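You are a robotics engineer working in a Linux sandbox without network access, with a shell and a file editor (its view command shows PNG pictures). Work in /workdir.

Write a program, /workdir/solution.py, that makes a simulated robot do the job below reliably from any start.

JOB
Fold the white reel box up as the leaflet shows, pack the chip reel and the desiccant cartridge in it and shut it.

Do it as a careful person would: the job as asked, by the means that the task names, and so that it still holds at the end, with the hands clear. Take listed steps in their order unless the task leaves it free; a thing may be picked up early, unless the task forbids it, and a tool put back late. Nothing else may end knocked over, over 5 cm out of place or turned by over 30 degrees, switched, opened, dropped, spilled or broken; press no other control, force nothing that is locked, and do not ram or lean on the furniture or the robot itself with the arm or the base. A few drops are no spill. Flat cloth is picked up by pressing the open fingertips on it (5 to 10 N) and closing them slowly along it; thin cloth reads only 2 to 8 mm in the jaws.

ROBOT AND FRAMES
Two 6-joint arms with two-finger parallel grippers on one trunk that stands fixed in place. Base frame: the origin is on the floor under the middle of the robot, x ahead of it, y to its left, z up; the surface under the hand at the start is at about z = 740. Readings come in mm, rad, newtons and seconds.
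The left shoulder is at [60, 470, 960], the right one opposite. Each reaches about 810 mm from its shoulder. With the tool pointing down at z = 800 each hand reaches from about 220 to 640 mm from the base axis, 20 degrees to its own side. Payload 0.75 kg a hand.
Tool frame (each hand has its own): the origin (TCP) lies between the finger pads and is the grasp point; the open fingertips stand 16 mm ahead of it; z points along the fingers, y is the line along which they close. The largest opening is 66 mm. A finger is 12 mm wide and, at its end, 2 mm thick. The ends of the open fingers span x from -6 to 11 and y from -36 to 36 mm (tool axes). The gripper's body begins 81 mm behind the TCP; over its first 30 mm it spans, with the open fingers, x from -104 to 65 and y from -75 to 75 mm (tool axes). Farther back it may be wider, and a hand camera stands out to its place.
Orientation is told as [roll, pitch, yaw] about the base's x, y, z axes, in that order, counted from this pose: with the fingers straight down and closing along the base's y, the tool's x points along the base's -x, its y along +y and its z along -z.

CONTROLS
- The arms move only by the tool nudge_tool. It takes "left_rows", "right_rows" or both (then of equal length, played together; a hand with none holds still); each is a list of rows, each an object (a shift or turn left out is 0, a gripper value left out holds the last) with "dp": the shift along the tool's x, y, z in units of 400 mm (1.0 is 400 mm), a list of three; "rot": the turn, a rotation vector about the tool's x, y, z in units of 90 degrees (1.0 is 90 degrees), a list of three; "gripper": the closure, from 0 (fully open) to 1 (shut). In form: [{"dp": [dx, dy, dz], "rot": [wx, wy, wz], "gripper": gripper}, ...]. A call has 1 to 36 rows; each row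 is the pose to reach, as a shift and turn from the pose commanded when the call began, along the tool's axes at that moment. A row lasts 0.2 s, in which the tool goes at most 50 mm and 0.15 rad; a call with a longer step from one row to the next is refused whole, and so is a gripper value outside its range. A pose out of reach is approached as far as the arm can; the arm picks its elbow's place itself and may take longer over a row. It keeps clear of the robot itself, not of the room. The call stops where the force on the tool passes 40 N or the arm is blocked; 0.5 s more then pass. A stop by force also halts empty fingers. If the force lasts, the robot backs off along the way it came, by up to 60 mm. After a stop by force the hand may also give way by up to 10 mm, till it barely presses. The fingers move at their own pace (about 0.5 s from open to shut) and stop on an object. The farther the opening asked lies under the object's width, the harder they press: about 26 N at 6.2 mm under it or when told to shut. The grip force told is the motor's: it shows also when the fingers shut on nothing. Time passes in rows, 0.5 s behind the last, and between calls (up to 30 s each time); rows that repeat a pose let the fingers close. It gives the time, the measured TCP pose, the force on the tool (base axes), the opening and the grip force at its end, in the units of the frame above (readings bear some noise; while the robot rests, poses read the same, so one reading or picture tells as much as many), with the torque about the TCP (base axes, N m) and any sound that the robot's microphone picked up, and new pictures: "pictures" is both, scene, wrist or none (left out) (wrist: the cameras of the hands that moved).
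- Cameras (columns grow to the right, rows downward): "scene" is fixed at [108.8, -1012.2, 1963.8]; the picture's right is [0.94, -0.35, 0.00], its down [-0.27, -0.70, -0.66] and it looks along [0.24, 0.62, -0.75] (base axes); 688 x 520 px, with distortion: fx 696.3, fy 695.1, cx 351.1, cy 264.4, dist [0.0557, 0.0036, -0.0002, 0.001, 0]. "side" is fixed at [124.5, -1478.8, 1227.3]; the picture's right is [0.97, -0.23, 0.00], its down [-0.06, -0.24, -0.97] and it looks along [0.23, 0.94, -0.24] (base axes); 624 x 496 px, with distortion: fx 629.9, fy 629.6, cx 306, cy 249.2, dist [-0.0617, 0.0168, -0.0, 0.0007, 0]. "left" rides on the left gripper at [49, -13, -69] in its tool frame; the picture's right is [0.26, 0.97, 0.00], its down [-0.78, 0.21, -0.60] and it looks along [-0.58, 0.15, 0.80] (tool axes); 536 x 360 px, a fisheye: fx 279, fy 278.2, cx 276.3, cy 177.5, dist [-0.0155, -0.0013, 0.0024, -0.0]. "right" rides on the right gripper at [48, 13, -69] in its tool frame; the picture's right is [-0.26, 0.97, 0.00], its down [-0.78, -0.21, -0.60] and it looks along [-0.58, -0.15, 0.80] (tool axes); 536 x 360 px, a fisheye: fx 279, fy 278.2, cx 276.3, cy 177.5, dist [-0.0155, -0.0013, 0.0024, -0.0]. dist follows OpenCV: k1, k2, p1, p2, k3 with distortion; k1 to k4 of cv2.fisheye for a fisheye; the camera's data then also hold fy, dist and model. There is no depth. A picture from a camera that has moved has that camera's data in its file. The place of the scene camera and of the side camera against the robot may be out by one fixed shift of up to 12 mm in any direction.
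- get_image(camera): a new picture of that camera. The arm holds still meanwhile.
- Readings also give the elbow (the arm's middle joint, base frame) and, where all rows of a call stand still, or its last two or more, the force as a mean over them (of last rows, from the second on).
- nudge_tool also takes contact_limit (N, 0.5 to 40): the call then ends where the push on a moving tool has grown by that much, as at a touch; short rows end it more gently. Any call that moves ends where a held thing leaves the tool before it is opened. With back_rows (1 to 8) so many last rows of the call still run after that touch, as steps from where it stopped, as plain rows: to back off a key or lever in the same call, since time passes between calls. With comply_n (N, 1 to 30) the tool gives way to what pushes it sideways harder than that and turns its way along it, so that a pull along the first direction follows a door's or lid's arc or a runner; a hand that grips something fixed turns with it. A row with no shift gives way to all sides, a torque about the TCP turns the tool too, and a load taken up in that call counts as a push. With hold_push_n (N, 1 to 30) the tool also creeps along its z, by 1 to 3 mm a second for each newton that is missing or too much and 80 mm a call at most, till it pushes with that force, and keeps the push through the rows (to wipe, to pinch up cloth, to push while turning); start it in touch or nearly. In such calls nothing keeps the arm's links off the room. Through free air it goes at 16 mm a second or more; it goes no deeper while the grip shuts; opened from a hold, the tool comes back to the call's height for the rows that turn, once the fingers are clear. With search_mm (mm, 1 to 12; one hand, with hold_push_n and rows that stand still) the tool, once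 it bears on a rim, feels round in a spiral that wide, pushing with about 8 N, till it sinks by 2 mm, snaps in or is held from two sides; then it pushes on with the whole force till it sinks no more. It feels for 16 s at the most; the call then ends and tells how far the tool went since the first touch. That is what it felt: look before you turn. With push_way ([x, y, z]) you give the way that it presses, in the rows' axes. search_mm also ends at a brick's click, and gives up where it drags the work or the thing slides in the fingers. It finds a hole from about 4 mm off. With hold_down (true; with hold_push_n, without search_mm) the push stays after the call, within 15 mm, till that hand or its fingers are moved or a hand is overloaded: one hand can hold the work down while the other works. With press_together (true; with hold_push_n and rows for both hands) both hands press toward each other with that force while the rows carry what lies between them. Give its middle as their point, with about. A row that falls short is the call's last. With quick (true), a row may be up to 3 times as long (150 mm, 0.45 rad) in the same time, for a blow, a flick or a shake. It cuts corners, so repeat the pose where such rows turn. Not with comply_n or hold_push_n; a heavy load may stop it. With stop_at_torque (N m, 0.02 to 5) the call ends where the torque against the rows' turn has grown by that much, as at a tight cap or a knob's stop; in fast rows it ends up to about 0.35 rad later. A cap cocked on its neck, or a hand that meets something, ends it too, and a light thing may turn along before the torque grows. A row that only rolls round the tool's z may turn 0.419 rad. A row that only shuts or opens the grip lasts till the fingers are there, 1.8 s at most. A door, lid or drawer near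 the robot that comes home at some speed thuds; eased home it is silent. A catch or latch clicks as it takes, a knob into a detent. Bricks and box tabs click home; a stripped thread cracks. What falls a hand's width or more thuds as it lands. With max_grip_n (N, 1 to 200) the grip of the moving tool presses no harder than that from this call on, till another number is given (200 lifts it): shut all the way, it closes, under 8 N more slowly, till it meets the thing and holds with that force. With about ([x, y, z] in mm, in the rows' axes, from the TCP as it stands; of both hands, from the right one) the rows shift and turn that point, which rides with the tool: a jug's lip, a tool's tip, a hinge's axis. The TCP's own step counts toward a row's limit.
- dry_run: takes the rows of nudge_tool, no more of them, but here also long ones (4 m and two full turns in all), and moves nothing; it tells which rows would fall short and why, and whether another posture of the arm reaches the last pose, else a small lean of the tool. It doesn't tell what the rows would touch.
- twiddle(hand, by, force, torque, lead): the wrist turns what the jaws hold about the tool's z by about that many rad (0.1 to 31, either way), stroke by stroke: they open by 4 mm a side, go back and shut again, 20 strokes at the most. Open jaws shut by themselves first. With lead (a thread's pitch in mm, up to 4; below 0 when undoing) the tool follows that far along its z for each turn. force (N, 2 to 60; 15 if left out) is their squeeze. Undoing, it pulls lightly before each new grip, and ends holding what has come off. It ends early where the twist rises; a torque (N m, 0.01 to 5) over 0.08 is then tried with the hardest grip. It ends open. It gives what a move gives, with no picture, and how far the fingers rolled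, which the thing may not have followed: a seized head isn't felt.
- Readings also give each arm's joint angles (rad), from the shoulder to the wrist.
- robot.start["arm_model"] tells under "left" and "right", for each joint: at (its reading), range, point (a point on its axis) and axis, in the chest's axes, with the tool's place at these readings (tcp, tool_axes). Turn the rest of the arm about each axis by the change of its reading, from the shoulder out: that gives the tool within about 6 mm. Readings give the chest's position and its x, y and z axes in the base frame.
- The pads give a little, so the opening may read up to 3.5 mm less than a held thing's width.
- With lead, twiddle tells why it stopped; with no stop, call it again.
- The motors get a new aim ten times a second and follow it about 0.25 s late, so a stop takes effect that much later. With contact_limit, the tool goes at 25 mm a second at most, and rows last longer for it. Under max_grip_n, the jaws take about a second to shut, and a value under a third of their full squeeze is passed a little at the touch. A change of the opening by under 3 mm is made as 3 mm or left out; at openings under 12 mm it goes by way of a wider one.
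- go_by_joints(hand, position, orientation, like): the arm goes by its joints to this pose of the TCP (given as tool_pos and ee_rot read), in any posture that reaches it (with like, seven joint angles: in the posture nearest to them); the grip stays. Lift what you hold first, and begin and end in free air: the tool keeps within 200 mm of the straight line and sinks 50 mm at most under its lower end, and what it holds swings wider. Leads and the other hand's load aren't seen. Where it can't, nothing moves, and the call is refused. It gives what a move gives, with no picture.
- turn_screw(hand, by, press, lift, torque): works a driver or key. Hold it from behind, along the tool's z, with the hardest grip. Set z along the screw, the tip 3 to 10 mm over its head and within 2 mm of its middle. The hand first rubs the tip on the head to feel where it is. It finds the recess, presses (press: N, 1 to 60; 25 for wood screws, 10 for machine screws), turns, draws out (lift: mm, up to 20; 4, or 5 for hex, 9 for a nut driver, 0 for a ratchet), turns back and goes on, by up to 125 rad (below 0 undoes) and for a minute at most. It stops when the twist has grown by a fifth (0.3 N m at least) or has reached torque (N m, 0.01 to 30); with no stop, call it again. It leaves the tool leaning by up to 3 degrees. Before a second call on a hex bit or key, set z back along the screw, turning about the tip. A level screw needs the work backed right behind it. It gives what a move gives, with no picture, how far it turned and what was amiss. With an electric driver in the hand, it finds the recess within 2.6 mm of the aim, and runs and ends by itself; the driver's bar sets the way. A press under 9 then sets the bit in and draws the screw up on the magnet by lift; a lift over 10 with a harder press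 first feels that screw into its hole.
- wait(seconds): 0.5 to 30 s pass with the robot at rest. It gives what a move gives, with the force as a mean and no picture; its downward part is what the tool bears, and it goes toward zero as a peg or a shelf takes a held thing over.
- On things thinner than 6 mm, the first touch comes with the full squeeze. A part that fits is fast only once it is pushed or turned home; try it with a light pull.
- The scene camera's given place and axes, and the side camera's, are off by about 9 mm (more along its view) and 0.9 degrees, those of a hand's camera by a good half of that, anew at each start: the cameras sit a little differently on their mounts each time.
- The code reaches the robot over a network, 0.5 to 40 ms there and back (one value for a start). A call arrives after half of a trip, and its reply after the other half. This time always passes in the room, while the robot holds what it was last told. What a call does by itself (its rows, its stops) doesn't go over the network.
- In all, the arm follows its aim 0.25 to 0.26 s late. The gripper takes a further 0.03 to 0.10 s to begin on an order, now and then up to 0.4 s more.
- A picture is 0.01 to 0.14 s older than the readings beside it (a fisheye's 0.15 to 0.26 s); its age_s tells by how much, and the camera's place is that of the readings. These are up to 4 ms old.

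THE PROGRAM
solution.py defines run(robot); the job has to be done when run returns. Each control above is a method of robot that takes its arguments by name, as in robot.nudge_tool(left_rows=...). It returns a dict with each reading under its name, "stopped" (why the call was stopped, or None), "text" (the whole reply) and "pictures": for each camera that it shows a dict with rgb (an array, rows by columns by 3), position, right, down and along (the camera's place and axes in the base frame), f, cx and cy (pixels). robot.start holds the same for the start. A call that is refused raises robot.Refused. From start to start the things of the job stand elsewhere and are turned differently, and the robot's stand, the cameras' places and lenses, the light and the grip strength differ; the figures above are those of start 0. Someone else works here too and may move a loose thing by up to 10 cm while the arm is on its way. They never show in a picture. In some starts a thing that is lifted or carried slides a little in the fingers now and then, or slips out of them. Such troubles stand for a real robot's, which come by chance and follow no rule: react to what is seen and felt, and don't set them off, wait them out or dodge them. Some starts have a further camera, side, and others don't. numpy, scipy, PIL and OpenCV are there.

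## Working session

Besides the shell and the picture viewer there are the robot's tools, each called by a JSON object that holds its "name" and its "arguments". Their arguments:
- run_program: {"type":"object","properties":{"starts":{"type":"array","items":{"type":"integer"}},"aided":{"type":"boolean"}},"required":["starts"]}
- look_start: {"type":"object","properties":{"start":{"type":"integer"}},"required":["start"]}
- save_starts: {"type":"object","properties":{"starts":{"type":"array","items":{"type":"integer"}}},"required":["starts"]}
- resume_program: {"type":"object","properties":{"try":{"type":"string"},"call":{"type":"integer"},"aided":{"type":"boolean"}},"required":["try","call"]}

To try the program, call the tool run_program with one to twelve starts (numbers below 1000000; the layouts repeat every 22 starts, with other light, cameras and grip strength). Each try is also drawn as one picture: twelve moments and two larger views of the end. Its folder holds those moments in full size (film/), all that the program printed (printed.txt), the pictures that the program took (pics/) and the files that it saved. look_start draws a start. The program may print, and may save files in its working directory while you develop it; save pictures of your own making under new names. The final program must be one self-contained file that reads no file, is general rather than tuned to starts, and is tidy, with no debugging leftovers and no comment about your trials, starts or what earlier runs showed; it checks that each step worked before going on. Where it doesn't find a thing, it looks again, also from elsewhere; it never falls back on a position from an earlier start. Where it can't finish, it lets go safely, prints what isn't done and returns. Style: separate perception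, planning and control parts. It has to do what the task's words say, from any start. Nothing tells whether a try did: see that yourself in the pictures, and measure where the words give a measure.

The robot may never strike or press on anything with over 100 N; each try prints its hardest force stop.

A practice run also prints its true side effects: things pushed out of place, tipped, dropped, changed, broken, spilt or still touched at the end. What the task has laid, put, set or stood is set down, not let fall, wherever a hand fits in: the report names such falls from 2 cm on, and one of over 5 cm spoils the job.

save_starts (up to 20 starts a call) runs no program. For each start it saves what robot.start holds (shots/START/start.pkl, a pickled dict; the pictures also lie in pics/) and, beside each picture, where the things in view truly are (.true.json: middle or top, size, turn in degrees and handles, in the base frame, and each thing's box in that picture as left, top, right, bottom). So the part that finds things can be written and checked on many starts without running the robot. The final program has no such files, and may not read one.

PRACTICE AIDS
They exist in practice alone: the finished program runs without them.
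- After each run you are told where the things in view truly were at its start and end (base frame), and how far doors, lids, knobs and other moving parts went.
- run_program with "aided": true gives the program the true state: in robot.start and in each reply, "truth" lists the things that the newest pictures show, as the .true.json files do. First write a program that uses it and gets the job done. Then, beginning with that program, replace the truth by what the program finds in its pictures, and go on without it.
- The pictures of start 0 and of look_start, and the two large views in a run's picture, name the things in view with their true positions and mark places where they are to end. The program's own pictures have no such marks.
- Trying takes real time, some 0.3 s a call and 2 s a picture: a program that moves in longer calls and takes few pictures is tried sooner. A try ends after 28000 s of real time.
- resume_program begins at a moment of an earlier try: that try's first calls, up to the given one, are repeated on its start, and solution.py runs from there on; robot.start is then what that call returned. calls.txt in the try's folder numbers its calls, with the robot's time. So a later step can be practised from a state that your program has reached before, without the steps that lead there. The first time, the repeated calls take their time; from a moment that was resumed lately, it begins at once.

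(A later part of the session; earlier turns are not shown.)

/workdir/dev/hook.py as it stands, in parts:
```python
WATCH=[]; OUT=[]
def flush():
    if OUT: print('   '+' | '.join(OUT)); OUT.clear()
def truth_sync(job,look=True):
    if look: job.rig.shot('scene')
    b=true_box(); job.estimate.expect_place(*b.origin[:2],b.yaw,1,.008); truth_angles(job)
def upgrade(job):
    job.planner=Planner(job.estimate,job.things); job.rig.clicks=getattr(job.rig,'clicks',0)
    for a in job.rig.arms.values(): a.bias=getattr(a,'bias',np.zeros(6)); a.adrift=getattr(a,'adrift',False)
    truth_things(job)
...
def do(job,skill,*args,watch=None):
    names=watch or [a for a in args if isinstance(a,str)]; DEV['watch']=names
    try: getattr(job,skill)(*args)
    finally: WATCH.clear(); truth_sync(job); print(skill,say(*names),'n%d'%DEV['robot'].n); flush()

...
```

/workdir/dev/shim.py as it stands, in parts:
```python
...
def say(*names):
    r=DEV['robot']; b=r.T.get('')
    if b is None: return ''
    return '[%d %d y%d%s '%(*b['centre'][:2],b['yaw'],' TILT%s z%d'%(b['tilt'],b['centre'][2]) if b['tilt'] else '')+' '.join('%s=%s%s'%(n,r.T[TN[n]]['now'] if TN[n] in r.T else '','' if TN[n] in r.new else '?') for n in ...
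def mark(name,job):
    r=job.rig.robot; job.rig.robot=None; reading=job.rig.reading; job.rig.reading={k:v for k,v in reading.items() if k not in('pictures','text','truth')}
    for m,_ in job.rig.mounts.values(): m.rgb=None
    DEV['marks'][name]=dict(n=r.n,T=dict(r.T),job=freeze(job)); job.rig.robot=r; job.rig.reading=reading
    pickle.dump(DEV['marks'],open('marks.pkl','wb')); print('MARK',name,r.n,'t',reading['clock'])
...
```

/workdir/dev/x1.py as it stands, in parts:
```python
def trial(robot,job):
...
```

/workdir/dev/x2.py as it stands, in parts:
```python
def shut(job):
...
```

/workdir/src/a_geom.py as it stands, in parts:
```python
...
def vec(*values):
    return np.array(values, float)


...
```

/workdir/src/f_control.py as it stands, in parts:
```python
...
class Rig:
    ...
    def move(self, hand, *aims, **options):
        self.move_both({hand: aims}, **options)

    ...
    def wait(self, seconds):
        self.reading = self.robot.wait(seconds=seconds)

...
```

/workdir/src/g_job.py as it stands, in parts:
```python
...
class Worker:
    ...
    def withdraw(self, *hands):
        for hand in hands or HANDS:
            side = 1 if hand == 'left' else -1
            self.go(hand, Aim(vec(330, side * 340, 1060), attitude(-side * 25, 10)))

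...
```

```bash
cd /workdir && cat src/g_job.py dev/hook.py dev/pre.py dev/x2.py dev/x1.py dev/shim.py dev/mk
```

```text
# ======================================================================================================
# Control: skills that all steps share
# ======================================================================================================

class Worker:
    """Both hands, what is known of the table, and moves that keep clear of it all."""

    def __init__(self, robot):
        self.estimate, self.things = Estimate(), {}
        self.rig, self.planner = Rig(robot, self.estimate), Planner(self.estimate, self.things)

    @property
    def box(self):
        return self.estimate.box()

    def go(self, hand, aim):
        """Take a clear way through the air."""
        second = other(hand)
        balls = arm_balls(self.estimate.kinematics(second), self.rig.joints(second), self.rig.aim(second).gap)
        room = self.planner.room(hand, self.box, balls)
        goal, margin = room.kinematics.joints(aim.tcp, aim.R)
        if margin < -.03:
            raise Unreachable(f'the {hand} hand cannot reach')
        self.rig.travel(hand, room.way(self.rig.arms[hand].q, goal, max(aim.gap, self.rig.aim(hand).gap)), aim)

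    def look(self, source):
        return self.estimate.update(self.rig.shot(source))

    def withdraw(self, *hands):
        for hand in hands or HANDS:
            side = 1 if hand == 'left' else -1
            self.go(hand, Aim(vec(330, side * 340, 1060), attitude(-side * 25, 10)))

    def lift_off(self, *hands, height=35.):
        for hand in hands:
            self.rig.let_up(hand)
        self.rig.move_both({hand: [self.rig.aim(hand).free().shifted(height * EZ)] for hand in hands})

    def begin(self, ways, brace=0., force=15.):
        """Choose a way, pin the box, and bring the other hand to its start; gives that hand, the way and its path."""
        plan = self.planner.plan(self.box, ways, force)
        if plan.ease < -.1:
            raise Unreachable('no way to reach the box with both hands')
        if plan.pin:
            self.go(other(plan.hand), plan.pin[0][0])
        self.go(plan.hand, plan.way.path(self.box)[0][0].but(hold=1))
        if plan.pin:
            near, press = plan.pin[1]
            self.rig.move(other(plan.hand), near, press.but(force=-5 * EZ, hold=1))
            self.rig.push(other(plan.hand), press.force + brace, -EZ)
        self.locate(plan.hand)
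        return plan.hand, plan.way, plan.way.path(self.box)[1:]

    def end(self, hand):
        self.lift_off(other(hand))
        self.withdraw()

    def locate(self, hand):
        self.estimate.loosen_place(2, .012)
        return self.look(hand)

    def meet_edge(self, hand, edge):
        """Slide a fingertip along the table until it bears on an edge; gives how far that is from the plan."""
        way, table = unit(edge.force), self.rig.actual(hand).point[2]
        last, extra = self.rig.actual(hand).point, 0.
        for _ in range(6):
            self.rig.push(hand, edge.force + extra * way - (3 - extra / 2) * EZ, way)
            point = self.rig.actual(hand).point
            beyond, moved, last = (point - edge.point) @ way, (point - last) @ way, point
            if beyond > 6 or point[2] > table + 2.2:
                raise Failure('the fingertip went over the edge')
            if moved < .8:
                if beyond > -2 or extra > 3:
                    break
                extra += 2
        return way * beyond + EZ * (point - edge.point)[2]

    def drag(self, site):
        """Slide the box over the table with both hands."""
        ease, paths = self.planner.drag(self.box, site)
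        if ease < -.3:
            raise Unreachable('no way to slide the box')
        presses = {hand: press_path(path[0].point, path[0].R, 8, path[0].gap) for hand, path in paths.items()}
        for hand in HANDS:
            self.go(hand, presses[hand][0][0])
        self.rig.move_both({hand: presses[hand][1] for hand in HANDS})
        pace = max(np.linalg.norm(path[1].point - path[0].point) for path in paths.values())
        for hand, path in paths.items():
            moves = [(a, b, b.point - a.point) for a, b in zip(path, path[1:])]
            paths[hand] = [b.but(force=b.force + 3.5 * move / max(np.linalg.norm(move), 3), pace=14 * np.linalg.norm(move) / pace + 1e-3)
                           for a, b, move in moves] + [path[-1]]
        self.rig.move_both(paths)
        self.estimate.expect_place(*site, 10, .05)
        self.lift_off(*HANDS, height=70)

    def roll(self, name):
        hand, _, (approach, (edge,), lift, back) = self.begin(roll_ways(name), -3.5 * self.box.way(*PANELS[name][2]))
        self.rig.move(hand, *approach)
        shift = self.meet_edge(hand, edge)
        self.rig.move(hand, *(aim.shifted(shift) for aim in lift))
        self.rig.move(hand, *(aim.shifted(shift) for aim in back))
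        self.estimate.expect_angle(name, 10, 4)
        self.end(hand)

    def tilt(self, name):
        hand, _, stages = self.begin(tilt_ways(name), force=8)
        for stage in stages:
            self.rig.move(hand, *stage)
        self.estimate.expect_angle(name, 10, 4)
        self.end(hand)

    def fold(self, name, final, dwell=0):
        hand, way, (approach, *strokes, leave) = self.begin(fold_ways(name, final), 3 * self.box.way(*PANELS[name][2]) * (name != 'back'), 7 if name == 'back' else 14)
        crease = Crease.of(self.box, name, way['along'])
        self.rig.move(hand, *approach, *strokes[0])
        with suppress(Stopped):
            for stroke in strokes[1:]:
                self.rig.insist(hand, .7)
                self.rig.move(hand, *stroke)
            for _ in range(2):
                if crease.angle(self.rig.actual(hand).point, 2) < final - 3:
                    self.rig.insist(hand, .8)
                    self.rig.move(hand, strokes[-1][-1].but(hold=1))
            if dwell:
                self.rig.wait(dwell)
        self.rig.let_up(hand)
        self.rig.move(hand, *leave)
        self.estimate.expect_angle(name, final - 66, 8)
        self.end(hand)

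    def sweep_ear(self, name):
        hand, _, (*strokes, leave) = self.begin(ear_ways(name), force=10)
        for stroke in strokes:
            self.rig.move(hand, *stroke)
        self.rig.wait(8)
        self.rig.move(hand, *leave)
        self.estimate.expect_angle(name, 84, 8)
        self.end(hand)

    def work_front(self, path):
        hand, _, stages = self.begin(front_ways(path), 2 * self.box.way(0, -1))
        for stage in stages:
            self.rig.move(hand, *stage)
        self.end(hand)



    def tuck(self):
        hand, _, (over, (pinch,), stroke, leave) = self.begin(front_ways(tuck_path), 3 * self.box.way(0, 1))
        clicks = self.rig.clicks
        self.rig.move(hand, *over, pinch)
        for force in (5, 8, 11):
            if self.rig.width(hand) > 11:
                self.rig.move(hand, pinch.but(force=force * self.box.way(0, -1), hold=3))
        self.rig.move(hand, *stroke)
        self.rig.move(hand, *leave)
        self.end(hand)
        return self.rig.clicks - clicks

    def carry(self, site):
        hand, _, stages = self.begin(carry_ways(site))
        self.rig.move(hand, *sum(stages, []))
        self.estimate.expect_place(*site, 6, .04)
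        self.withdraw(hand)
WATCH=[]; OUT=[]
def flush():
    if OUT: print('   '+' | '.join(OUT)); OUT.clear()
def truth_sync(job,look=True):
    if look: job.rig.shot('scene')
    b=true_box(); job.estimate.expect_place(*b.origin[:2],b.yaw,1,.008); truth_angles(job)
def upgrade(job):
    job.planner=Planner(job.estimate,job.things); job.rig.clicks=getattr(job.rig,'clicks',0)
    for a in job.rig.arms.values(): a.bias=getattr(a,'bias',np.zeros(6)); a.adrift=getattr(a,'adrift',False)
    truth_things(job)
_move0=Rig.move
def _move(s,hand,*aims,**o):
    try: _move0(s,hand,*aims,**o)
    finally:
        if WATCH and hand==WATCH[0]:
            T=s.robot.T; R=s.estimate.box().R; t=T['']['tilt']
            OUT.append('(%.0f,%.0f,%.0f)'%tuple(-s.lag(hand)@R)+'/'.join('%.0f'%T[TN[n]]['now'] if TN[n] in s.robot.new else '?' for n in WATCH[1:])+(' t%d'%t if t else '')+(' g%.0f'%s.width(hand) if 3<s.width(hand)<64 else ''))
Rig.move=_move
_note0=Count.note
def _note(s,r):
    import re
    t=r.get('text','') if hasattr(r,'get') else ''
    for m in re.findall(r'[^.\n]*(?:click|thud|crack|short|held thing)[^.;\n]*',t): OUT.append('<'+m.strip()[-90:]+'>')
    return _note0(s,r)
Count.note=_note
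_plan0=Planner.plan
def _plan(s,*a,**k):
    p=_plan0(s,*a,**k); OUT.append('%.2f %s %s'%(p.ease,p.hand,p.way and ' '.join('%s%s'%(k[0],v) for k,v in p.way.path.keywords.items() if k not in('pinned','top','share','final')))); WATCH[:]=[p.hand]+DEV.get('watch',[]); return p
Planner.plan=_plan
_end0=Worker.end
def _end(s,hand): WATCH.clear(); _end0(s,hand)
Worker.end=_end
def _locate(s,hand):
    s.rig.shot(hand); e=s.box; truth_sync(s,False); d=e.local(s.box.origin)
    if np.abs(d).max()>2.5: OUT.append('pinshift %.0f,%.0f'%(d[0],d[1]))
Worker.locate=_locate
def do(job,skill,*args,watch=None):
    names=watch or [a for a in args if isinstance(a,str)]; DEV['watch']=names
    try: getattr(job,skill)(*args)
    finally: WATCH.clear(); truth_sync(job); print(skill,say(*names),'n%d'%DEV['robot'].n); flush()

_wait0=Rig.wait
def _wait(s,t):
    _wait0(s,t)
    if WATCH: OUT.append('w'+'/'.join('%.0f'%s.robot.T[TN[n]]['now'] if TN[n] in s.robot.new else '?' for n in WATCH[1:]))
Rig.wait=_wait
def truth_things(job):
    T=DEV['robot'].T
    if 'chip reel' in T:
        t=T['chip reel']; job.things['reel']=Block(vec(*t['centre'][:2],833),turn(EZ,t['yaw']),vec(92,35,95))
    t=T.get('box leaflet',dict(centre=[779,118,873],yaw=-95)); job.things['leaflet']=Block(vec(*t['centre']),turn(EZ,t['yaw']+90)@turn(EY,-54),vec(166,212,5))
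def truth_angles(job,spread=1.):
    b=true_box()
    for k,v in b.angles.items():
        if TN[k] in DEV['robot'].new: job.estimate.expect_angle(k,v,spread if v else .1)
def setup(robot):
    job=Worker(robot); b=true_box(); job.estimate.expect_place(*b.origin[:2],b.yaw,1,.005); truth_things(job)
    for h in HANDS: job.rig.synchronise(h,20); job.rig.shot(h)
    for h in HANDS: job.go(h,job.rest_aim(h))
    for h,sg in(('left',1),('right',-1)):
        for u,v,z,az,lean,roll in((0,sg*60,150,-sg*50,10,sg*50),(-70,sg*80,80,-sg*90,15,0),(40,sg*80,70,-sg*60,35,90*sg),(-40,sg*40,70,-sg*60,30,-60*sg)):
            try: job.go(h,Aim(job.box.at(u,v,z),attitude(az,lean,roll),hold=1))
            except Failure as e: print(h,e); continue
            f=job.look(h); print(h[0],f and '%.2f'%f.share(),end=' ')
        job.go(h,job.rest_aim(h))
    print('est',job.estimate.x[28:30],np.degrees(job.estimate.x[30:31]),say()); mark('cal',job); return job
def shut(job):
    b=job.box; rig=job.rig; WATCH[:]=['left','back','lid','wing+','wing-','flap']
    room=job.planner.room('right',b)
    opts=[Aim(b.at(0,-114.5,38),b.R@attitude(90,l,r),fingertip(corner=-1 if r==0 else 1),50) for l in (30,40,50) for r in (0,180)]
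    a=max(opts,key=lambda a:room.ease([a])+a.R[1,2]/2); print('block',room.ease([a]),a.R[:,2])
    job.go('right',a.shifted(b.way(0,-20,20))); rig.move('right',a.shifted(b.way(0,-8)),a.but(pace=4,hold=1))
    room=job.planner.room('left',None,room.swept([a])); P=max((shut_path(b,h,r) for h in (-30,-15,0,15,30) for r in (0,90,180,270)),key=lambda p:room.ease(sum(p,[])))
    print('ease',room.ease(sum(P,[])),P[0][0].R)
    job.go('left',P[0][0])
    for st in P[1:-1]: rig.move('left',*st); rig.shot('scene'); print(say(*WATCH[1:]))
    rig.wait(10); mark('pressed',job); rig.move('left',*P[-1]); rig.wait(5); truth_sync(job); print(say(*WATCH[1:])); flush()
def trial(robot,job):
    upgrade(job); truth_sync(job); W=['back','lid','flap']
    do(job,'fold','back',118,15,watch=W); mark('raised',job); do(job,'carry',vec(400,-10,0),watch=W); mark('site',job); shut(job)
def trial(robot,job):
    upgrade(job); rig=job.rig; b=job.box; W=['back','lid','flap','wing+','wing-']
    def rep(t): rig.shot('scene'); print(t,say(*W),b.local(rig.actual('left').point).round(0),rig.reading['left_ft_force'],rig.clicks)
    for F in (6,12,18,23):
        try: rig.push('left',-F*EZ,-EZ); rig.wait(1)
        except Stopped as e: print(e); break
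        rep(F)
    rig.wait(30); rig.wait(30); rep('60')
    rig.move('left',rig.actual('left').free().shifted(30*EZ,pace=5)); rep('up'); job.withdraw('left'); rep('away'); job.withdraw('right'); rig.shot('side') if 'side' in robot.start['pictures'] else 0; rep('end')
import pickle, base64, traceback
np.set_printoptions(suppress=True, precision=1, linewidth=200)
class Count:
    def __init__(s,robot,n=0): s._r=robot; s.n=n; s.start=robot.start; s.Refused=robot.Refused; s.T={}; s.new=set(); s.note(robot.start)
    def note(s,r):
        s.new=set()
        for t in r.get('truth',[]): n=t['name'].replace('white reel box','').strip(); s.T[n]=t; s.new.add(n)
        return r
    def __getattr__(s,k):
        f=getattr(s._r,k)
        def call(**a):
            s.n+=1; r=f(**a); open('texts.txt','a').write('#%d %s %s\n%s\n'%(s.n,k,{x:len(v) if isinstance(v,list) else v for x,v in a.items()},r.get('text','')[:900])); return s.note(r)
        return call
TN={'side+':'right side','side-':'left side','back ear+':'right back ear','back ear-':'left back ear','front ear+':'right front ear','front ear-':'left front ear','front':'front wall','top':'wall top','inner':'inner wall','back':'back wall','lid':'lid','wing+':'right lid wing','wing-':'left lid wing','flap':'lid flap'}
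DEV=dict(marks={},shots=[],log=[])
def true_box():
    r=DEV['robot']; b=r.T['']; c=vec(*b['centre']); y=np.radians(b['yaw'])
    if 'lid' in r.new and 'back wall' in r.T:
        d=vec(*r.T['back wall' if abs(r.T['back wall']['now'])>2 else 'lid']['pivot'])-c; y2=np.arctan2(d[1],d[0])-np.pi/2
        if abs(wrap(y2-y))<0.012: y=y+wrap(y2-y)/2
    return Box(c[0],c[1],y,{k:r.T[v]['now'] for k,v in TN.items() if v in r.T})
def say(*names):
    r=DEV['robot']; b=r.T.get('')
    if b is None: return ''
    return '[%d %d y%d%s '%(*b['centre'][:2],b['yaw'],' TILT%s z%d'%(b['tilt'],b['centre'][2]) if b['tilt'] else '')+' '.join('%s=%s%s'%(n,r.T[TN[n]]['now'] if TN[n] in r.T else '','' if TN[n] in r.new else '?') for n in names)+']'
def mark(name,job):
    r=job.rig.robot; job.rig.robot=None; reading=job.rig.reading; job.rig.reading={k:v for k,v in reading.items() if k not in('pictures','text','truth')}
    for m,_ in job.rig.mounts.values(): m.rgb=None
    DEV['marks'][name]=dict(n=r.n,T=dict(r.T),job=freeze(job)); job.rig.robot=r; job.rig.reading=reading
    pickle.dump(DEV['marks'],open('marks.pkl','wb')); print('MARK',name,r.n,'t',reading['clock'])
def freeze(o):
    if type(o).__name__ in globals() and hasattr(o,'__dict__') and type(o) is globals()[type(o).__name__]: return ('@obj',type(o).__name__,id(o),freeze(o.__dict__))
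    if isinstance(o,dict): return {k:freeze(v) for k,v in o.items()}
    if isinstance(o,(list,tuple)): return type(o)(freeze(v) for v in o)
    return o.copy() if isinstance(o,np.ndarray) else o
def thaw(o,memo):
    if isinstance(o,tuple) and len(o)==4 and isinstance(o[0],str) and o[0]=='@obj':
        if o[2] not in memo: memo[o[2]]=object.__new__(globals()[o[1]]); memo[o[2]].__dict__.update(thaw(o[3],memo))
        return memo[o[2]]
    if isinstance(o,dict): return {k:thaw(v,memo) for k,v in o.items()}
    if isinstance(o,(list,tuple)): return type(o)(thaw(v,memo) for v in o)
    return o
_play0=Rig._play
def _play(s,commands,options):
    _play0(s,commands,options)
    for h in commands:
        a=s.arms[h]; DEV['log'].append(dict(h=h,cmd=a.command.copy(),q=a.q.copy(),rub=a.rub.copy(),meas=s.joints(h),force=a.aim.force,z=a.aim.point[2],F=s.reading[h+'_ft_force'],M=s.reading[h+'_moment'],n=s.robot.n))
Rig._play=_play
_shot0=Rig.shot
def _shot(s,source,reading=None):
    sh=_shot0(s,source,reading); r=s.robot; cam=dict(sh.camera.__dict__); cam['rgb']=cv2.imencode('.png',cam['rgb'])[1]
    tb=true_box() if '' in r.T else None
    DEV['shots'].append(dict(n=r.n,source=source,cam=cam,q=sh.q,x=s.estimate.x.copy(),P=s.estimate.P.copy(),T={k:v for k,v in r.T.items()},new=set(r.new),true=tb and (tb.origin,tb.yaw,tb.angles))); return sh
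Rig.shot=_shot
def run(robot):
    st=pickle.loads(base64.b64decode(STATE)) if 'STATE' in globals() else None
    r=DEV['robot']=Count(robot,st['n'] if st else 0); job=None
    if st:
        r.T={**st['T'],**r.T}; job=thaw(st['job'],{}); job.rig.robot=r; job.rig.reading=robot.start
    try: trial(r,job)
    except Exception: print(' < '.join('%s:%d'%(f.name,f.lineno) for f in traceback.extract_tb(__import__('sys').exc_info()[2])[:0:-1] if f.name[0]!='_'),traceback.format_exc().splitlines()[-1][:200])
    pickle.dump((DEV['shots'],DEV['log']),open('rec.pkl','wb'))
#!/bin/bash
# usage: mk TRIAL [RUN MARK] : builds solution.py from src + shim + trial
cd /workdir; : > /tmp/state.py
if [ -n "$2" ]; then python3 -c "
import pickle,base64
m=pickle.load(open('runs/$2/marks.pkl','rb'))['$3']; print('STATE=%r'%base64.b64encode(pickle.dumps(m)).decode(),file=open('/tmp/state.py','w')); print('call',m['n'])"; fi
cat src/[a-y]_*.py dev/shim.py /tmp/state.py $(for f in $1; do echo dev/$f.py; done) > solution.py; python3 -m py_compile solution.py
```

```bash
cd /workdir && ls runs | tail -8; ls runs/066*; ls runs/066*/pics; cat runs/066*/printed.txt | tail -20; ls v | head -50; python3 -c "
import json
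t=json.load(open('shots/17/pics/000_scene.true.json'))
for x in t if isinstance(t,list) else t['things']: print(x)
" | cut -c1-420
```

```text
059_start17
060_start17
061_start17
062_start17
063_start17
064_start17
065_start17
066_start17
calls.txt
film
film.png
pics
printed.txt
rec.pkl
solution.py
texts.txt
406_scene.json
406_scene.png
409_scene.json
409_scene.png
412_scene.json
412_scene.png
415_scene.json
415_scene.png
419_scene.json
419_scene.png
421_scene.json
421_scene.png
423_scene.json
423_scene.png
425_scene.json
425_scene.png
6 [402 -15 y-3 back=90.5 lid=91.5 flap=103.1 wing+=94.7 wing-=88.0] [  8. -60.  47.] [0.8, -1.4, 8.2] 2
12 [402 -15 y-3 back=90.2 lid=91.8 flap=103.1 wing+=94.7 wing-=88.0] [  8. -60.  47.] [0.9, -1.1, 15.5] 2
18 [402 -15 y-3 back=89.9 lid=92.2 flap=103.1 wing+=94.7 wing-=88.0] [  8. -59.  47.] [2.7, -3.8, 22.3] 2
23 [402 -15 y-3 back=87.6 lid=94.4 flap=103.1 wing+=94.7 wing-=88.0] [  8. -57.  47.] [0.2, -1.1, 26.5] 2
60 [401 -14 y-3 back=87.6 lid=94.4 flap=103.1 wing+=94.7 wing-=88.0] [  7. -57.  47.] [1.3, -0.8, 28.9] 2
up [399 -11 y-3 back=86.9 lid=85.1 flap=103.1 wing+=94.7 wing-=87.9] [  7. -58.  78.] [6.7, -9.2, -4.1] 2
away [399 -10 y-3 back=84.7 lid=70.2 flap=103.1 wing+=94.7 wing-=87.7] [-82. 348. 322.] [6.4, -2.9, 2.5] 2
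end [399 -10 y-3 back=84.7 lid=70.2 flap=103.1 wing+=94.7? wing-=87.7] [-83. 349. 322.] [6.6, -4.4, 2.6] 2
a.png
b.png
leaf.png
lid.pkl
lid17.pkl
scenes0.png
scenes1.png
scenes2.png
tops.png
{'name': 'white reel box', 'centre': [413.0, 61.0, 741.0], 'size': [213.0, 223.0, 3.0], 'yaw': -21.0, 'tilt': 0, 'foot_top_z': [740.0, 743.0], 'box': [224, 240, 341, 327]}
{'name': 'chip reel', 'centre': [626.0, -257.0, 835.0], 'size': [178.0, 178.0, 18.0], 'yaw': 32.0, 'tilt': 90, 'foot_top_z': [744.0, 926.0], 'box': [442, 239, 468, 317]}
{'name': 'white reel box inside', 'top': [414.0, 63.0, 743.0], 'size': [186.0, 186.0], 'yaw': -21.0}
{'name': 'desiccant cartridge', 'centre': [373.0, 518.0, 748.0], 'size': [56.0, 36.0, 17.0], 'yaw': 145.0, 'tilt': 0, 'foot_top_z': [740.0, 757.0], 'box': [148, 187, 172, 201]}
{'name': 'white reel box left back ear', 'centre': [339.0, 236.0, 741.0], 'handles': [[356.0, 253.0, 741.0]], 'moves': 'turns', 'axis': [0.93, -0.36, 0.0], 'pivot': [328.0, 210.0, 741.0], 'now': 0.0, 'shut_open': [90.0, 0.0], 'box': [200, 246, 223, 267]}
{'name': 'white reel box back wall', 'centre': [462.0, 189.0, 741.0], 'moves': 'turns', 'axis': [0.93, -0.36, 0.0], 'pivot': [453.0, 165.0, 741.0], 'now': -0.0, 'shut_open': [90.0, 0.0], 'box': [220, 228, 310, 261]}
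{'name': 'white reel box left side', 'centre': [290.0, 108.0, 741.0], 'moves': 'turns', 'axis': [0.36, 0.93, 0.0], 'pivot': [314.0, 99.0, 741.0], 'now': 0.0, 'shut_open': [90.0, 0.0], 'box': [204, 262, 249, 334]}
{'name': 'white reel box left lid wing', 'centre': [396.0, 360.0, 741.0], 'handles': [[387.0, 376.0, 741.0]], 'moves': 'turns', 'axis': [0.36, 0.93, 0.0], 'pivot': [414.0, 349.0, 741.0], 'now': 0.0, 'shut_open': [90.0, 0.0], 'box': [187, 198, 221, 246]}
{'name': 'white reel box lid', 'centre': [509.0, 312.0, 741.0], 'moves': 'turns', 'axis': [0.93, -0.36, 0.0], 'pivot': [471.0, 213.0, 741.0], 'now': 0.0, 'shut_open': [90.0, 0.0], 'box': [202, 180, 303, 247]}
{'name': 'white reel box right back ear', 'centre': [585.0, 142.0, 741.0], 'handles': [[589.0, 164.0, 741.0]], 'moves': 'turns', 'axis': [0.93, -0.36, 0.0], 'pivot': [576.0, 115.0, 741.0], 'now': 0.0, 'shut_open': [90.0, 0.0], 'box': [306, 223, 331, 241]}
{'name': 'white reel box right side', 'centre': [537.0, 14.0, 741.0], 'moves': 'turns', 'axis': [-0.36, -0.93, 0.0], 'pivot': [513.0, 23.0, 741.0], 'now': 0.0, 'shut_open': [90.0, 0.0], 'box': [311, 236, 364, 299]}
{'name': 'white reel box left front ear', 'centre': [241.0, -20.0, 741.0], 'handles': [[242.0, -45.0, 741.0]], 'moves': 'turns', 'axis': [-0.93, 0.36, 0.0], 'pivot': [251.0, 7.0, 741.0], 'now': -0.0, 'shut_open': [90.0, 0.0], 'box': [226, 327, 255, 352]}
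{'name': 'white reel box right lid wing', 'centre': [625.0, 272.0, 741.0], 'handles': [[643.0, 278.0, 741.0]], 'moves': 'turns', 'axis': [-0.36, -0.93, 0.0], 'pivot': [605.0, 276.0, 741.0], 'now': 0.0, 'shut_open': [90.0, 0.0], 'box': [279, 181, 312, 227]}
{'name': 'white reel box front wall', 'centre': [364.0, -67.0, 741.0], 'moves': 'turns', 'axis': [-0.93, 0.36, 0.0], 'pivot': [373.0, -43.0, 741.0], 'now': -0.0, 'shut_open': [90.0, 0.0], 'box': [249, 315, 298, 346]}
{'name': 'white reel box lid flap', 'centre': [555.0, 432.0, 741.0], 'handles': [[560.0, 444.0, 741.0]], 'moves': 'turns', 'axis': [0.93, -0.36, 0.0], 'pivot': [547.0, 412.0, 741.0], 'now': 0.0, 'shut_open': [90.0, 0.0], 'box': [203, 173, 275, 196]}
{'name': 'white reel box wall top', 'centre': [354.0, -94.0, 741.0], 'moves': 'turns', 'axis': [-0.93, 0.36, 0.0], 'pivot': [355.0, -91.0, 741.0], 'now': -0.0, 'shut_open': [90.0, 0.0], 'box': [257, 333, 298, 347]}
```

```bash
cd /workdir && cat runs/059*/printed.txt | cut -c1-330; sed -n '/^def trial/,$p' runs/059*/solution.py | tail -12; cat runs/065*/printed.txt | cut -c1-300
```

```text
carry [381 -138 y-8 front=89.5 top=81.7 inner=97.4] n221
   1.00 right nside- a60 f1 s0 s[ 380.  -140.    -0.1] | (-0,0,2)90/82/97
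MARK carried 221 t 528.2
tilt [381 -138 y-8 wing+=10.5 lid=0.2 back=-0.2?] n232
   0.70 right nside- a-20 f1 s0 | (-1,2,-1)-0/-0/0 | (-1,2,-2)40/2/-1 t43 | (0,1,1)2/0/-0 t2
fold [381 -144 y-8 wing+=94.8 lid=0.1 back=-0.1?] n244
   0.38 left nwing+ a330 f-1 s-12 l8 | (-10,-2,1)107/0/-0 | (-12,-2,-8)159/0/-0 | w159/0/-0 | (0,1,4)95/0/-0
MARK wing+ 244 t 590.8
tilt [381 -144 y-8 wing-=9.1 lid=0.1 back=-0.2?] n255
   0.61 right nside+ a-20 f-1 s0 | (-0,-1,-1)-0/0/-0 | (3,-2,-1)39/2/-2 t43 | (1,-0,1)1/0/-0 t1
fold [377 -148 y-8 wing-=85.9 lid=0.0 back=-0.0?] n267
   0.08 left nwing- a280 f1 s0 l14 | (1,-4,-1)96/0/-0 | (0,-4,-2)142/0/-0 | w145/0/-0 | (-0,-1,1)86/0/-0
MARK wing- 267 t 652.9
tilt [378 -148 y-7 flap=8.1 lid=-0.5 back=0.4?] n278
   0.36 right nfront a0 f1 s0 | (-1,-1,-1)-0/0/-0 g8 | (2,-6,-0)37/-2/-6 t29 g9 | (2,0,2)0/-0/0
MARK flap0 278 t 685.0
fold [378 -149 y-7 flap=103.6 lid=0.0 back=-0.0?] n291
   0.62 left nflap a0 f1 s0 l14 | (3,-6,3)102/0/-0 | (-2,-5,-3)143/0/-0 | (-7,-1,-7)171/0/-0 | w172/0/-0 | (1,0,1)104/0/-0
MARK flap 291 t 729.8
def trial(robot,job):
    upgrade(job); truth_sync(job); W=['front','top','inner']
    do(job,'carry',vec(380,-140,np.radians(-8)),watch=W); mark('carried',job)
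    for n in ('wing+','wing-'):
        do(job,'tilt',n,watch=[n,'lid','back']); do(job,'fold',n,140,10,watch=[n,'lid','back']); mark(n,job)
    do(job,'tilt','flap',watch=['flap','lid','back']); mark('flap0',job); do(job,'fold','flap',160,20,watch=['flap','lid','back']); mark('flap',job)
block 0.330733239661163 [ 0.   0.8 -0.6]
ease 0.6184266268567978 [[-1.   0.  -0. ]
 [ 0.   0.3 -1. ]
 [ 0.  -1.  -0.3]]
[400 -13 y-2 back=90.5 lid=29.3 wing+=94.8 wing-=85.8 flap=103.6]
[400 -13 y-2 back=90.5 lid=59.8 wing+=94.8 wing-=86.9 flap=103.6]
[400 -13 y-2 back=90.5 lid=85.1 wing+=94.8 wing-=87.7 flap=103.4]
[400 -13 y-2 back=90.5 lid=91.5 wing+=94.8 wing-=88.0 flap=103.3]
[402 -15 y-3 back=90.5 lid=91.5 wing+=94.7 wing-=88.0 flap=103.1]
MARK pressed 340 t 865.9
[401 -14 y-3 back=86.4 lid=80.9 wing+=94.7 wing-=87.7 flap=103.1]
   (-2,-1,-0)90/29/95/86/104 | (-2,-1,0)90/60/95/87/104 | (-1,3,-6)90/85/95/88/103 | (0,7,-5)90/92/95/88/103 | (8,13,-8)90/92/95/88/103 | w90/92/95/88/103 | (-1,-0,0)86/81/95/88/103 | w86/81/95/88/103
```

```bash
cd /workdir && python3 - <<'E'
s=open('dev/x2.py').read()
s=s[:s.index('def trial')]
s=s.replace("rig.wait(10); mark('pressed',job); rig.move('left',*P[-1]); rig.wait(5); truth_sync(job); print(say(*WATCH[1:])); flush()",
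"rig.wait(10); mark('pressed',job); rig.move('left',*P[-1]); rig.wait(5); truth_sync(job); print(say(*WATCH[1:])); flush(); WATCH.clear(); job.withdraw(); rig.wait(30); truth_sync(job); print(say('back','lid','wing+','wing-','flap','side+','side-'))")
open('dev/shut.py','w').write(s)
open('dev/x1.py','w').write('''def trial(robot,job):
    upgrade(job); truth_sync(job)
    do(job,'tilt','flap',watch=['flap']); do(job,'fold','flap',160,20,watch=['flap']); mark('flap',job)
    for n,f in (('wing+',112),('wing-',128)):
        do(job,'tilt',n,watch=[n]); mark(n+'0',job); do(job,'fold',n,f,0,watch=[n]); mark(n,job)
    W=['back','lid']; do(job,'tilt','back',watch=W); mark('back0',job)
    do(job,'fold','back',118,15,watch=W); mark('raised',job); do(job,'carry',vec(400,-10,0),watch=W); mark('site',job); shut(job)
''')
E
dev/mk "pre hook shut x1" 059_start17 carried
```

```text
call 221
```

{"name": "resume_program", "arguments": {"try": "059_start17", "call": 221, "aided": true}}

```text
start 17: the program ran to its end; ended at 833 s after 116 calls; force stops 1, the hardest at 40 N; side effects: ship box front is still touched; ship box lid is still touched; picture: runs/067_start17/film.png
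truly, at the start (base frame, mm): white reel box middle [413.0, 61.0, 741.0], turned -21.0 degrees; chip reel middle [626.0, -257.0, 835.0], turned 32.0 degrees; white reel box inside top [414.0, 63.0, 743.0], turned -21.0 degrees; desiccant cartridge middle [373.0, 518.0, 748.0], turned 145.0 degrees; white reel box left back ear middle [339.0, 236.0, 741.0], turned to 0.0 degrees (shut 90.0, open 0.0); white reel box back wall middle [462.0, 189.0, 741.0], turned to -0.0 degrees (shut 90.0, open 0.0); white reel box left side middle [290.0, 108.0, 741.0], turned to 0.0 degrees (shut 90.0, open 0.0); white reel box left lid wing middle [396.0, 360.0, 741.0], turned to 0.0 degrees (shut 90.0, open 0.0); white reel box lid middle [509.0, 312.0, 741.0], turned to 0.0 degrees (shut 90.0, open 0.0); white reel box right back ear middle [585.0, 142.0, 741.0], turned to 0.0 degrees (shut 90.0, open 0.0); white reel box right side middle [537.0, 14.0, 741.0], turned to 0.0 degrees (shut 90.0, open 0.0); white reel box left front ear middle [241.0, -20.0, 741.0], turned to -0.0 degrees (shut 90.0, open 0.0); white reel box right lid wing middle [625.0, 272.0, 741.0], turned to 0.0 degrees (shut 90.0, open 0.0); white reel box front wall middle [364.0, -67.0, 741.0], turned to -0.0 degrees (shut 90.0, open 0.0); white reel box lid flap middle [555.0, 432.0, 741.0], turned to 0.0 degrees (shut 90.0, open 0.0); white reel box wall top middle [354.0, -94.0, 741.0], turned to -0.0 degrees (shut 90.0, open 0.0)
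truly, at the end (base frame, mm): white reel box middle [414.0, -28.0, 741.0], turned -4.0 degrees; chip reel middle [626.0, -257.0, 835.0], turned 32.0 degrees; white reel box inside top [414.0, -26.0, 743.0], turned -4.0 degrees; desiccant cartridge middle [373.0, 518.0, 748.0], turned 145.0 degrees; white reel box front wall middle [406.0, -139.0, 767.0], turned to 89.5 degrees (shut 90.0, open 0.0); white reel box lid middle [417.0, 10.0, 871.0], turned to 42.1 degrees (shut 90.0, open 0.0); white reel box wall top middle [406.0, -136.0, 793.0], turned to 81.4 degrees (shut 90.0, open 0.0); white reel box inner wall middle [406.0, -132.0, 768.0], turned to 97.7 degrees (shut 90.0, open 0.0); white reel box right front ear middle [483.0, -142.0, 767.0], turned to 89.6 degrees (shut 90.0, open 0.0); white reel box left front ear middle [328.0, -130.0, 768.0], turned to 90.0 degrees (shut 90.0, open 0.0); white reel box back wall middle [423.0, 83.0, 767.0], turned to 90.9 degrees (shut 90.0, open 0.0); white reel box right lid wing middle [529.0, -13.0, 862.0], turned to 56.8 degrees (shut 90.0, open 0.0); white reel box left lid wing middle [304.0, 4.0, 861.0], turned to 59.7 degrees (shut 90.0, open 0.0); white reel box lid flap middle [411.0, -74.0, 931.0], turned to 103.6 degrees (shut 90.0, open 0.0); white reel box right back ear middle [500.0, 69.0, 767.0], turned to 100.6 degrees (shut 90.0, open 0.0); white reel box left back ear middle [343.0, 81.0, 768.0], turned to 100.2 degrees (shut 90.0, open 0.0)
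truly, parts that move: white reel box left back ear turns from 90 (shut) to 0 (open) degrees: 0 at the start, 0 to 100.2 on the way, 100.2 at the end; white reel box back wall turns from 90 (shut) to 0 (open) degrees: -0 at the start, -8 to 90.9 on the way, 90.9 at the end; white reel box left side turns from 90 (shut) to 0 (open) degrees: 0 at the start, 0 to 91.4 on the way, 89.1 at the end; white reel box left lid wing turns from 90 (shut) to 0 (open) degrees: 0 at the start, 0 to 132.1 on the way, 59.7 at the end; white reel box lid turns from 90 (shut) to 0 (open) degrees: 0 at the start, -4.6 to 42.3 on the way, 42.1 at the end; white reel box right back ear turns from 90 (shut) to 0 (open) degrees: 0 at the start, 0 to 100.6 on the way, 100.6 at the end; white reel box right side turns from 90 (shut) to 0 (open) degrees: 0 at the start, 0 to 91.4 on the way, 90 at the end; white reel box left front ear turns from 90 (shut) to 0 (open) degrees: -0 at the start, -0 to 90.6 on the way, 90 at the end
tilt [382 -138 y-8 flap=8.4] n234
   0.32 right nfront a0 f-1 s15 | (-3,-1,-2)-0 g8 | (2,-5,-0)40 t27 g9 | (0,-0,0)0
fold [380 -142 y-8 flap=103.6] n248
   0.82 left nflap a0 f1 s12 l14 | (3,-8,3)105 | (-2,-6,-4)145 | (-4,-3,-7)172 | w172 | (-0,1,-0)104
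MARK flap 248 t 604.4
tilt [379 -141 y-7 wing+=10.3] n260
   0.32 right nside- a-20 f1 s0 | (-0,-0,-2)-0 | (-2,0,-2)39 t43 | (1,2,-0)2 t2
MARK wing+0 260 t 629.3
fold [380 -148 y-7 wing+=57.0] n272
   0.53 left nwing+ a330 f-1 s-12 l8 | (-10,-2,2)106 | (-6,-2,2)115 | (2,-0,0)57
MARK wing+ 272 t 656.7
tilt [379 -147 y-7 wing-=10.9] n284
   0.65 right nside+ a-20 f-1 s0 | (0,0,-2)-0 | (2,0,1)40 t44 | (3,-1,3)2 t2
MARK wing-0 284 t 681.6
fold [374 -153 y-6 wing-=66.3] n296
   0.35 left nwing- a230 f1 s0 l8 | (2,-3,-1)100 | (1,-2,-2)132 | (-0,-5,1)66
MARK wing- 296 t 710.4
tilt [373 -152 y-6 back=5.0? lid=-2.1] n308
   0.24 right nside- a-60 f-1 s0 | (-1,-0,-3)-0/0 | (0,-0,1)48/2 t49 | (2,-1,1)4/0 t4
MARK back0 308 t 741.2
fold [373 -152 y-6 back=36.0? lid=14.2] n323
   0.90 left nback a0 f1 s12 l32 | (-1,0,-1)86/11 | (2,1,-2)90/34 | w90/34 | (2,0,-1)37/14
MARK raised 323 t 797.1
carry [399 -16 y-2 back=32.8 lid=13.6] n328
   0.69 right nside- a60 f-1 s0 s[400. -10.   0.] | (-0,2,1)33/14
MARK site 328 t 812.6
block 0.3307332396611637 [ 0.   0.8 -0.6]
ease 0.6120523171733857 [[-1.   0.  -0. ]
 [ 0.   0.3 -1. ]
 [ 0.  -1.  -0.3]]
[399 -16 y-2 back=90.5 lid=28.9 wing+=56.8 wing-=66.2 flap=103.6]
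[410 -24 y-3 back=90.8 lid=42.3 wing+=56.8 wing-=62.1 flap=103.6]
move_both:1362 < move:1348 < shut:1757 < trial:1765 <run_path>.Stopped: stopped in row 2 (left hand): the force on the tool passed its limit at 40 N (the readings are from after the stop); the commanded pose is now the measured one
```

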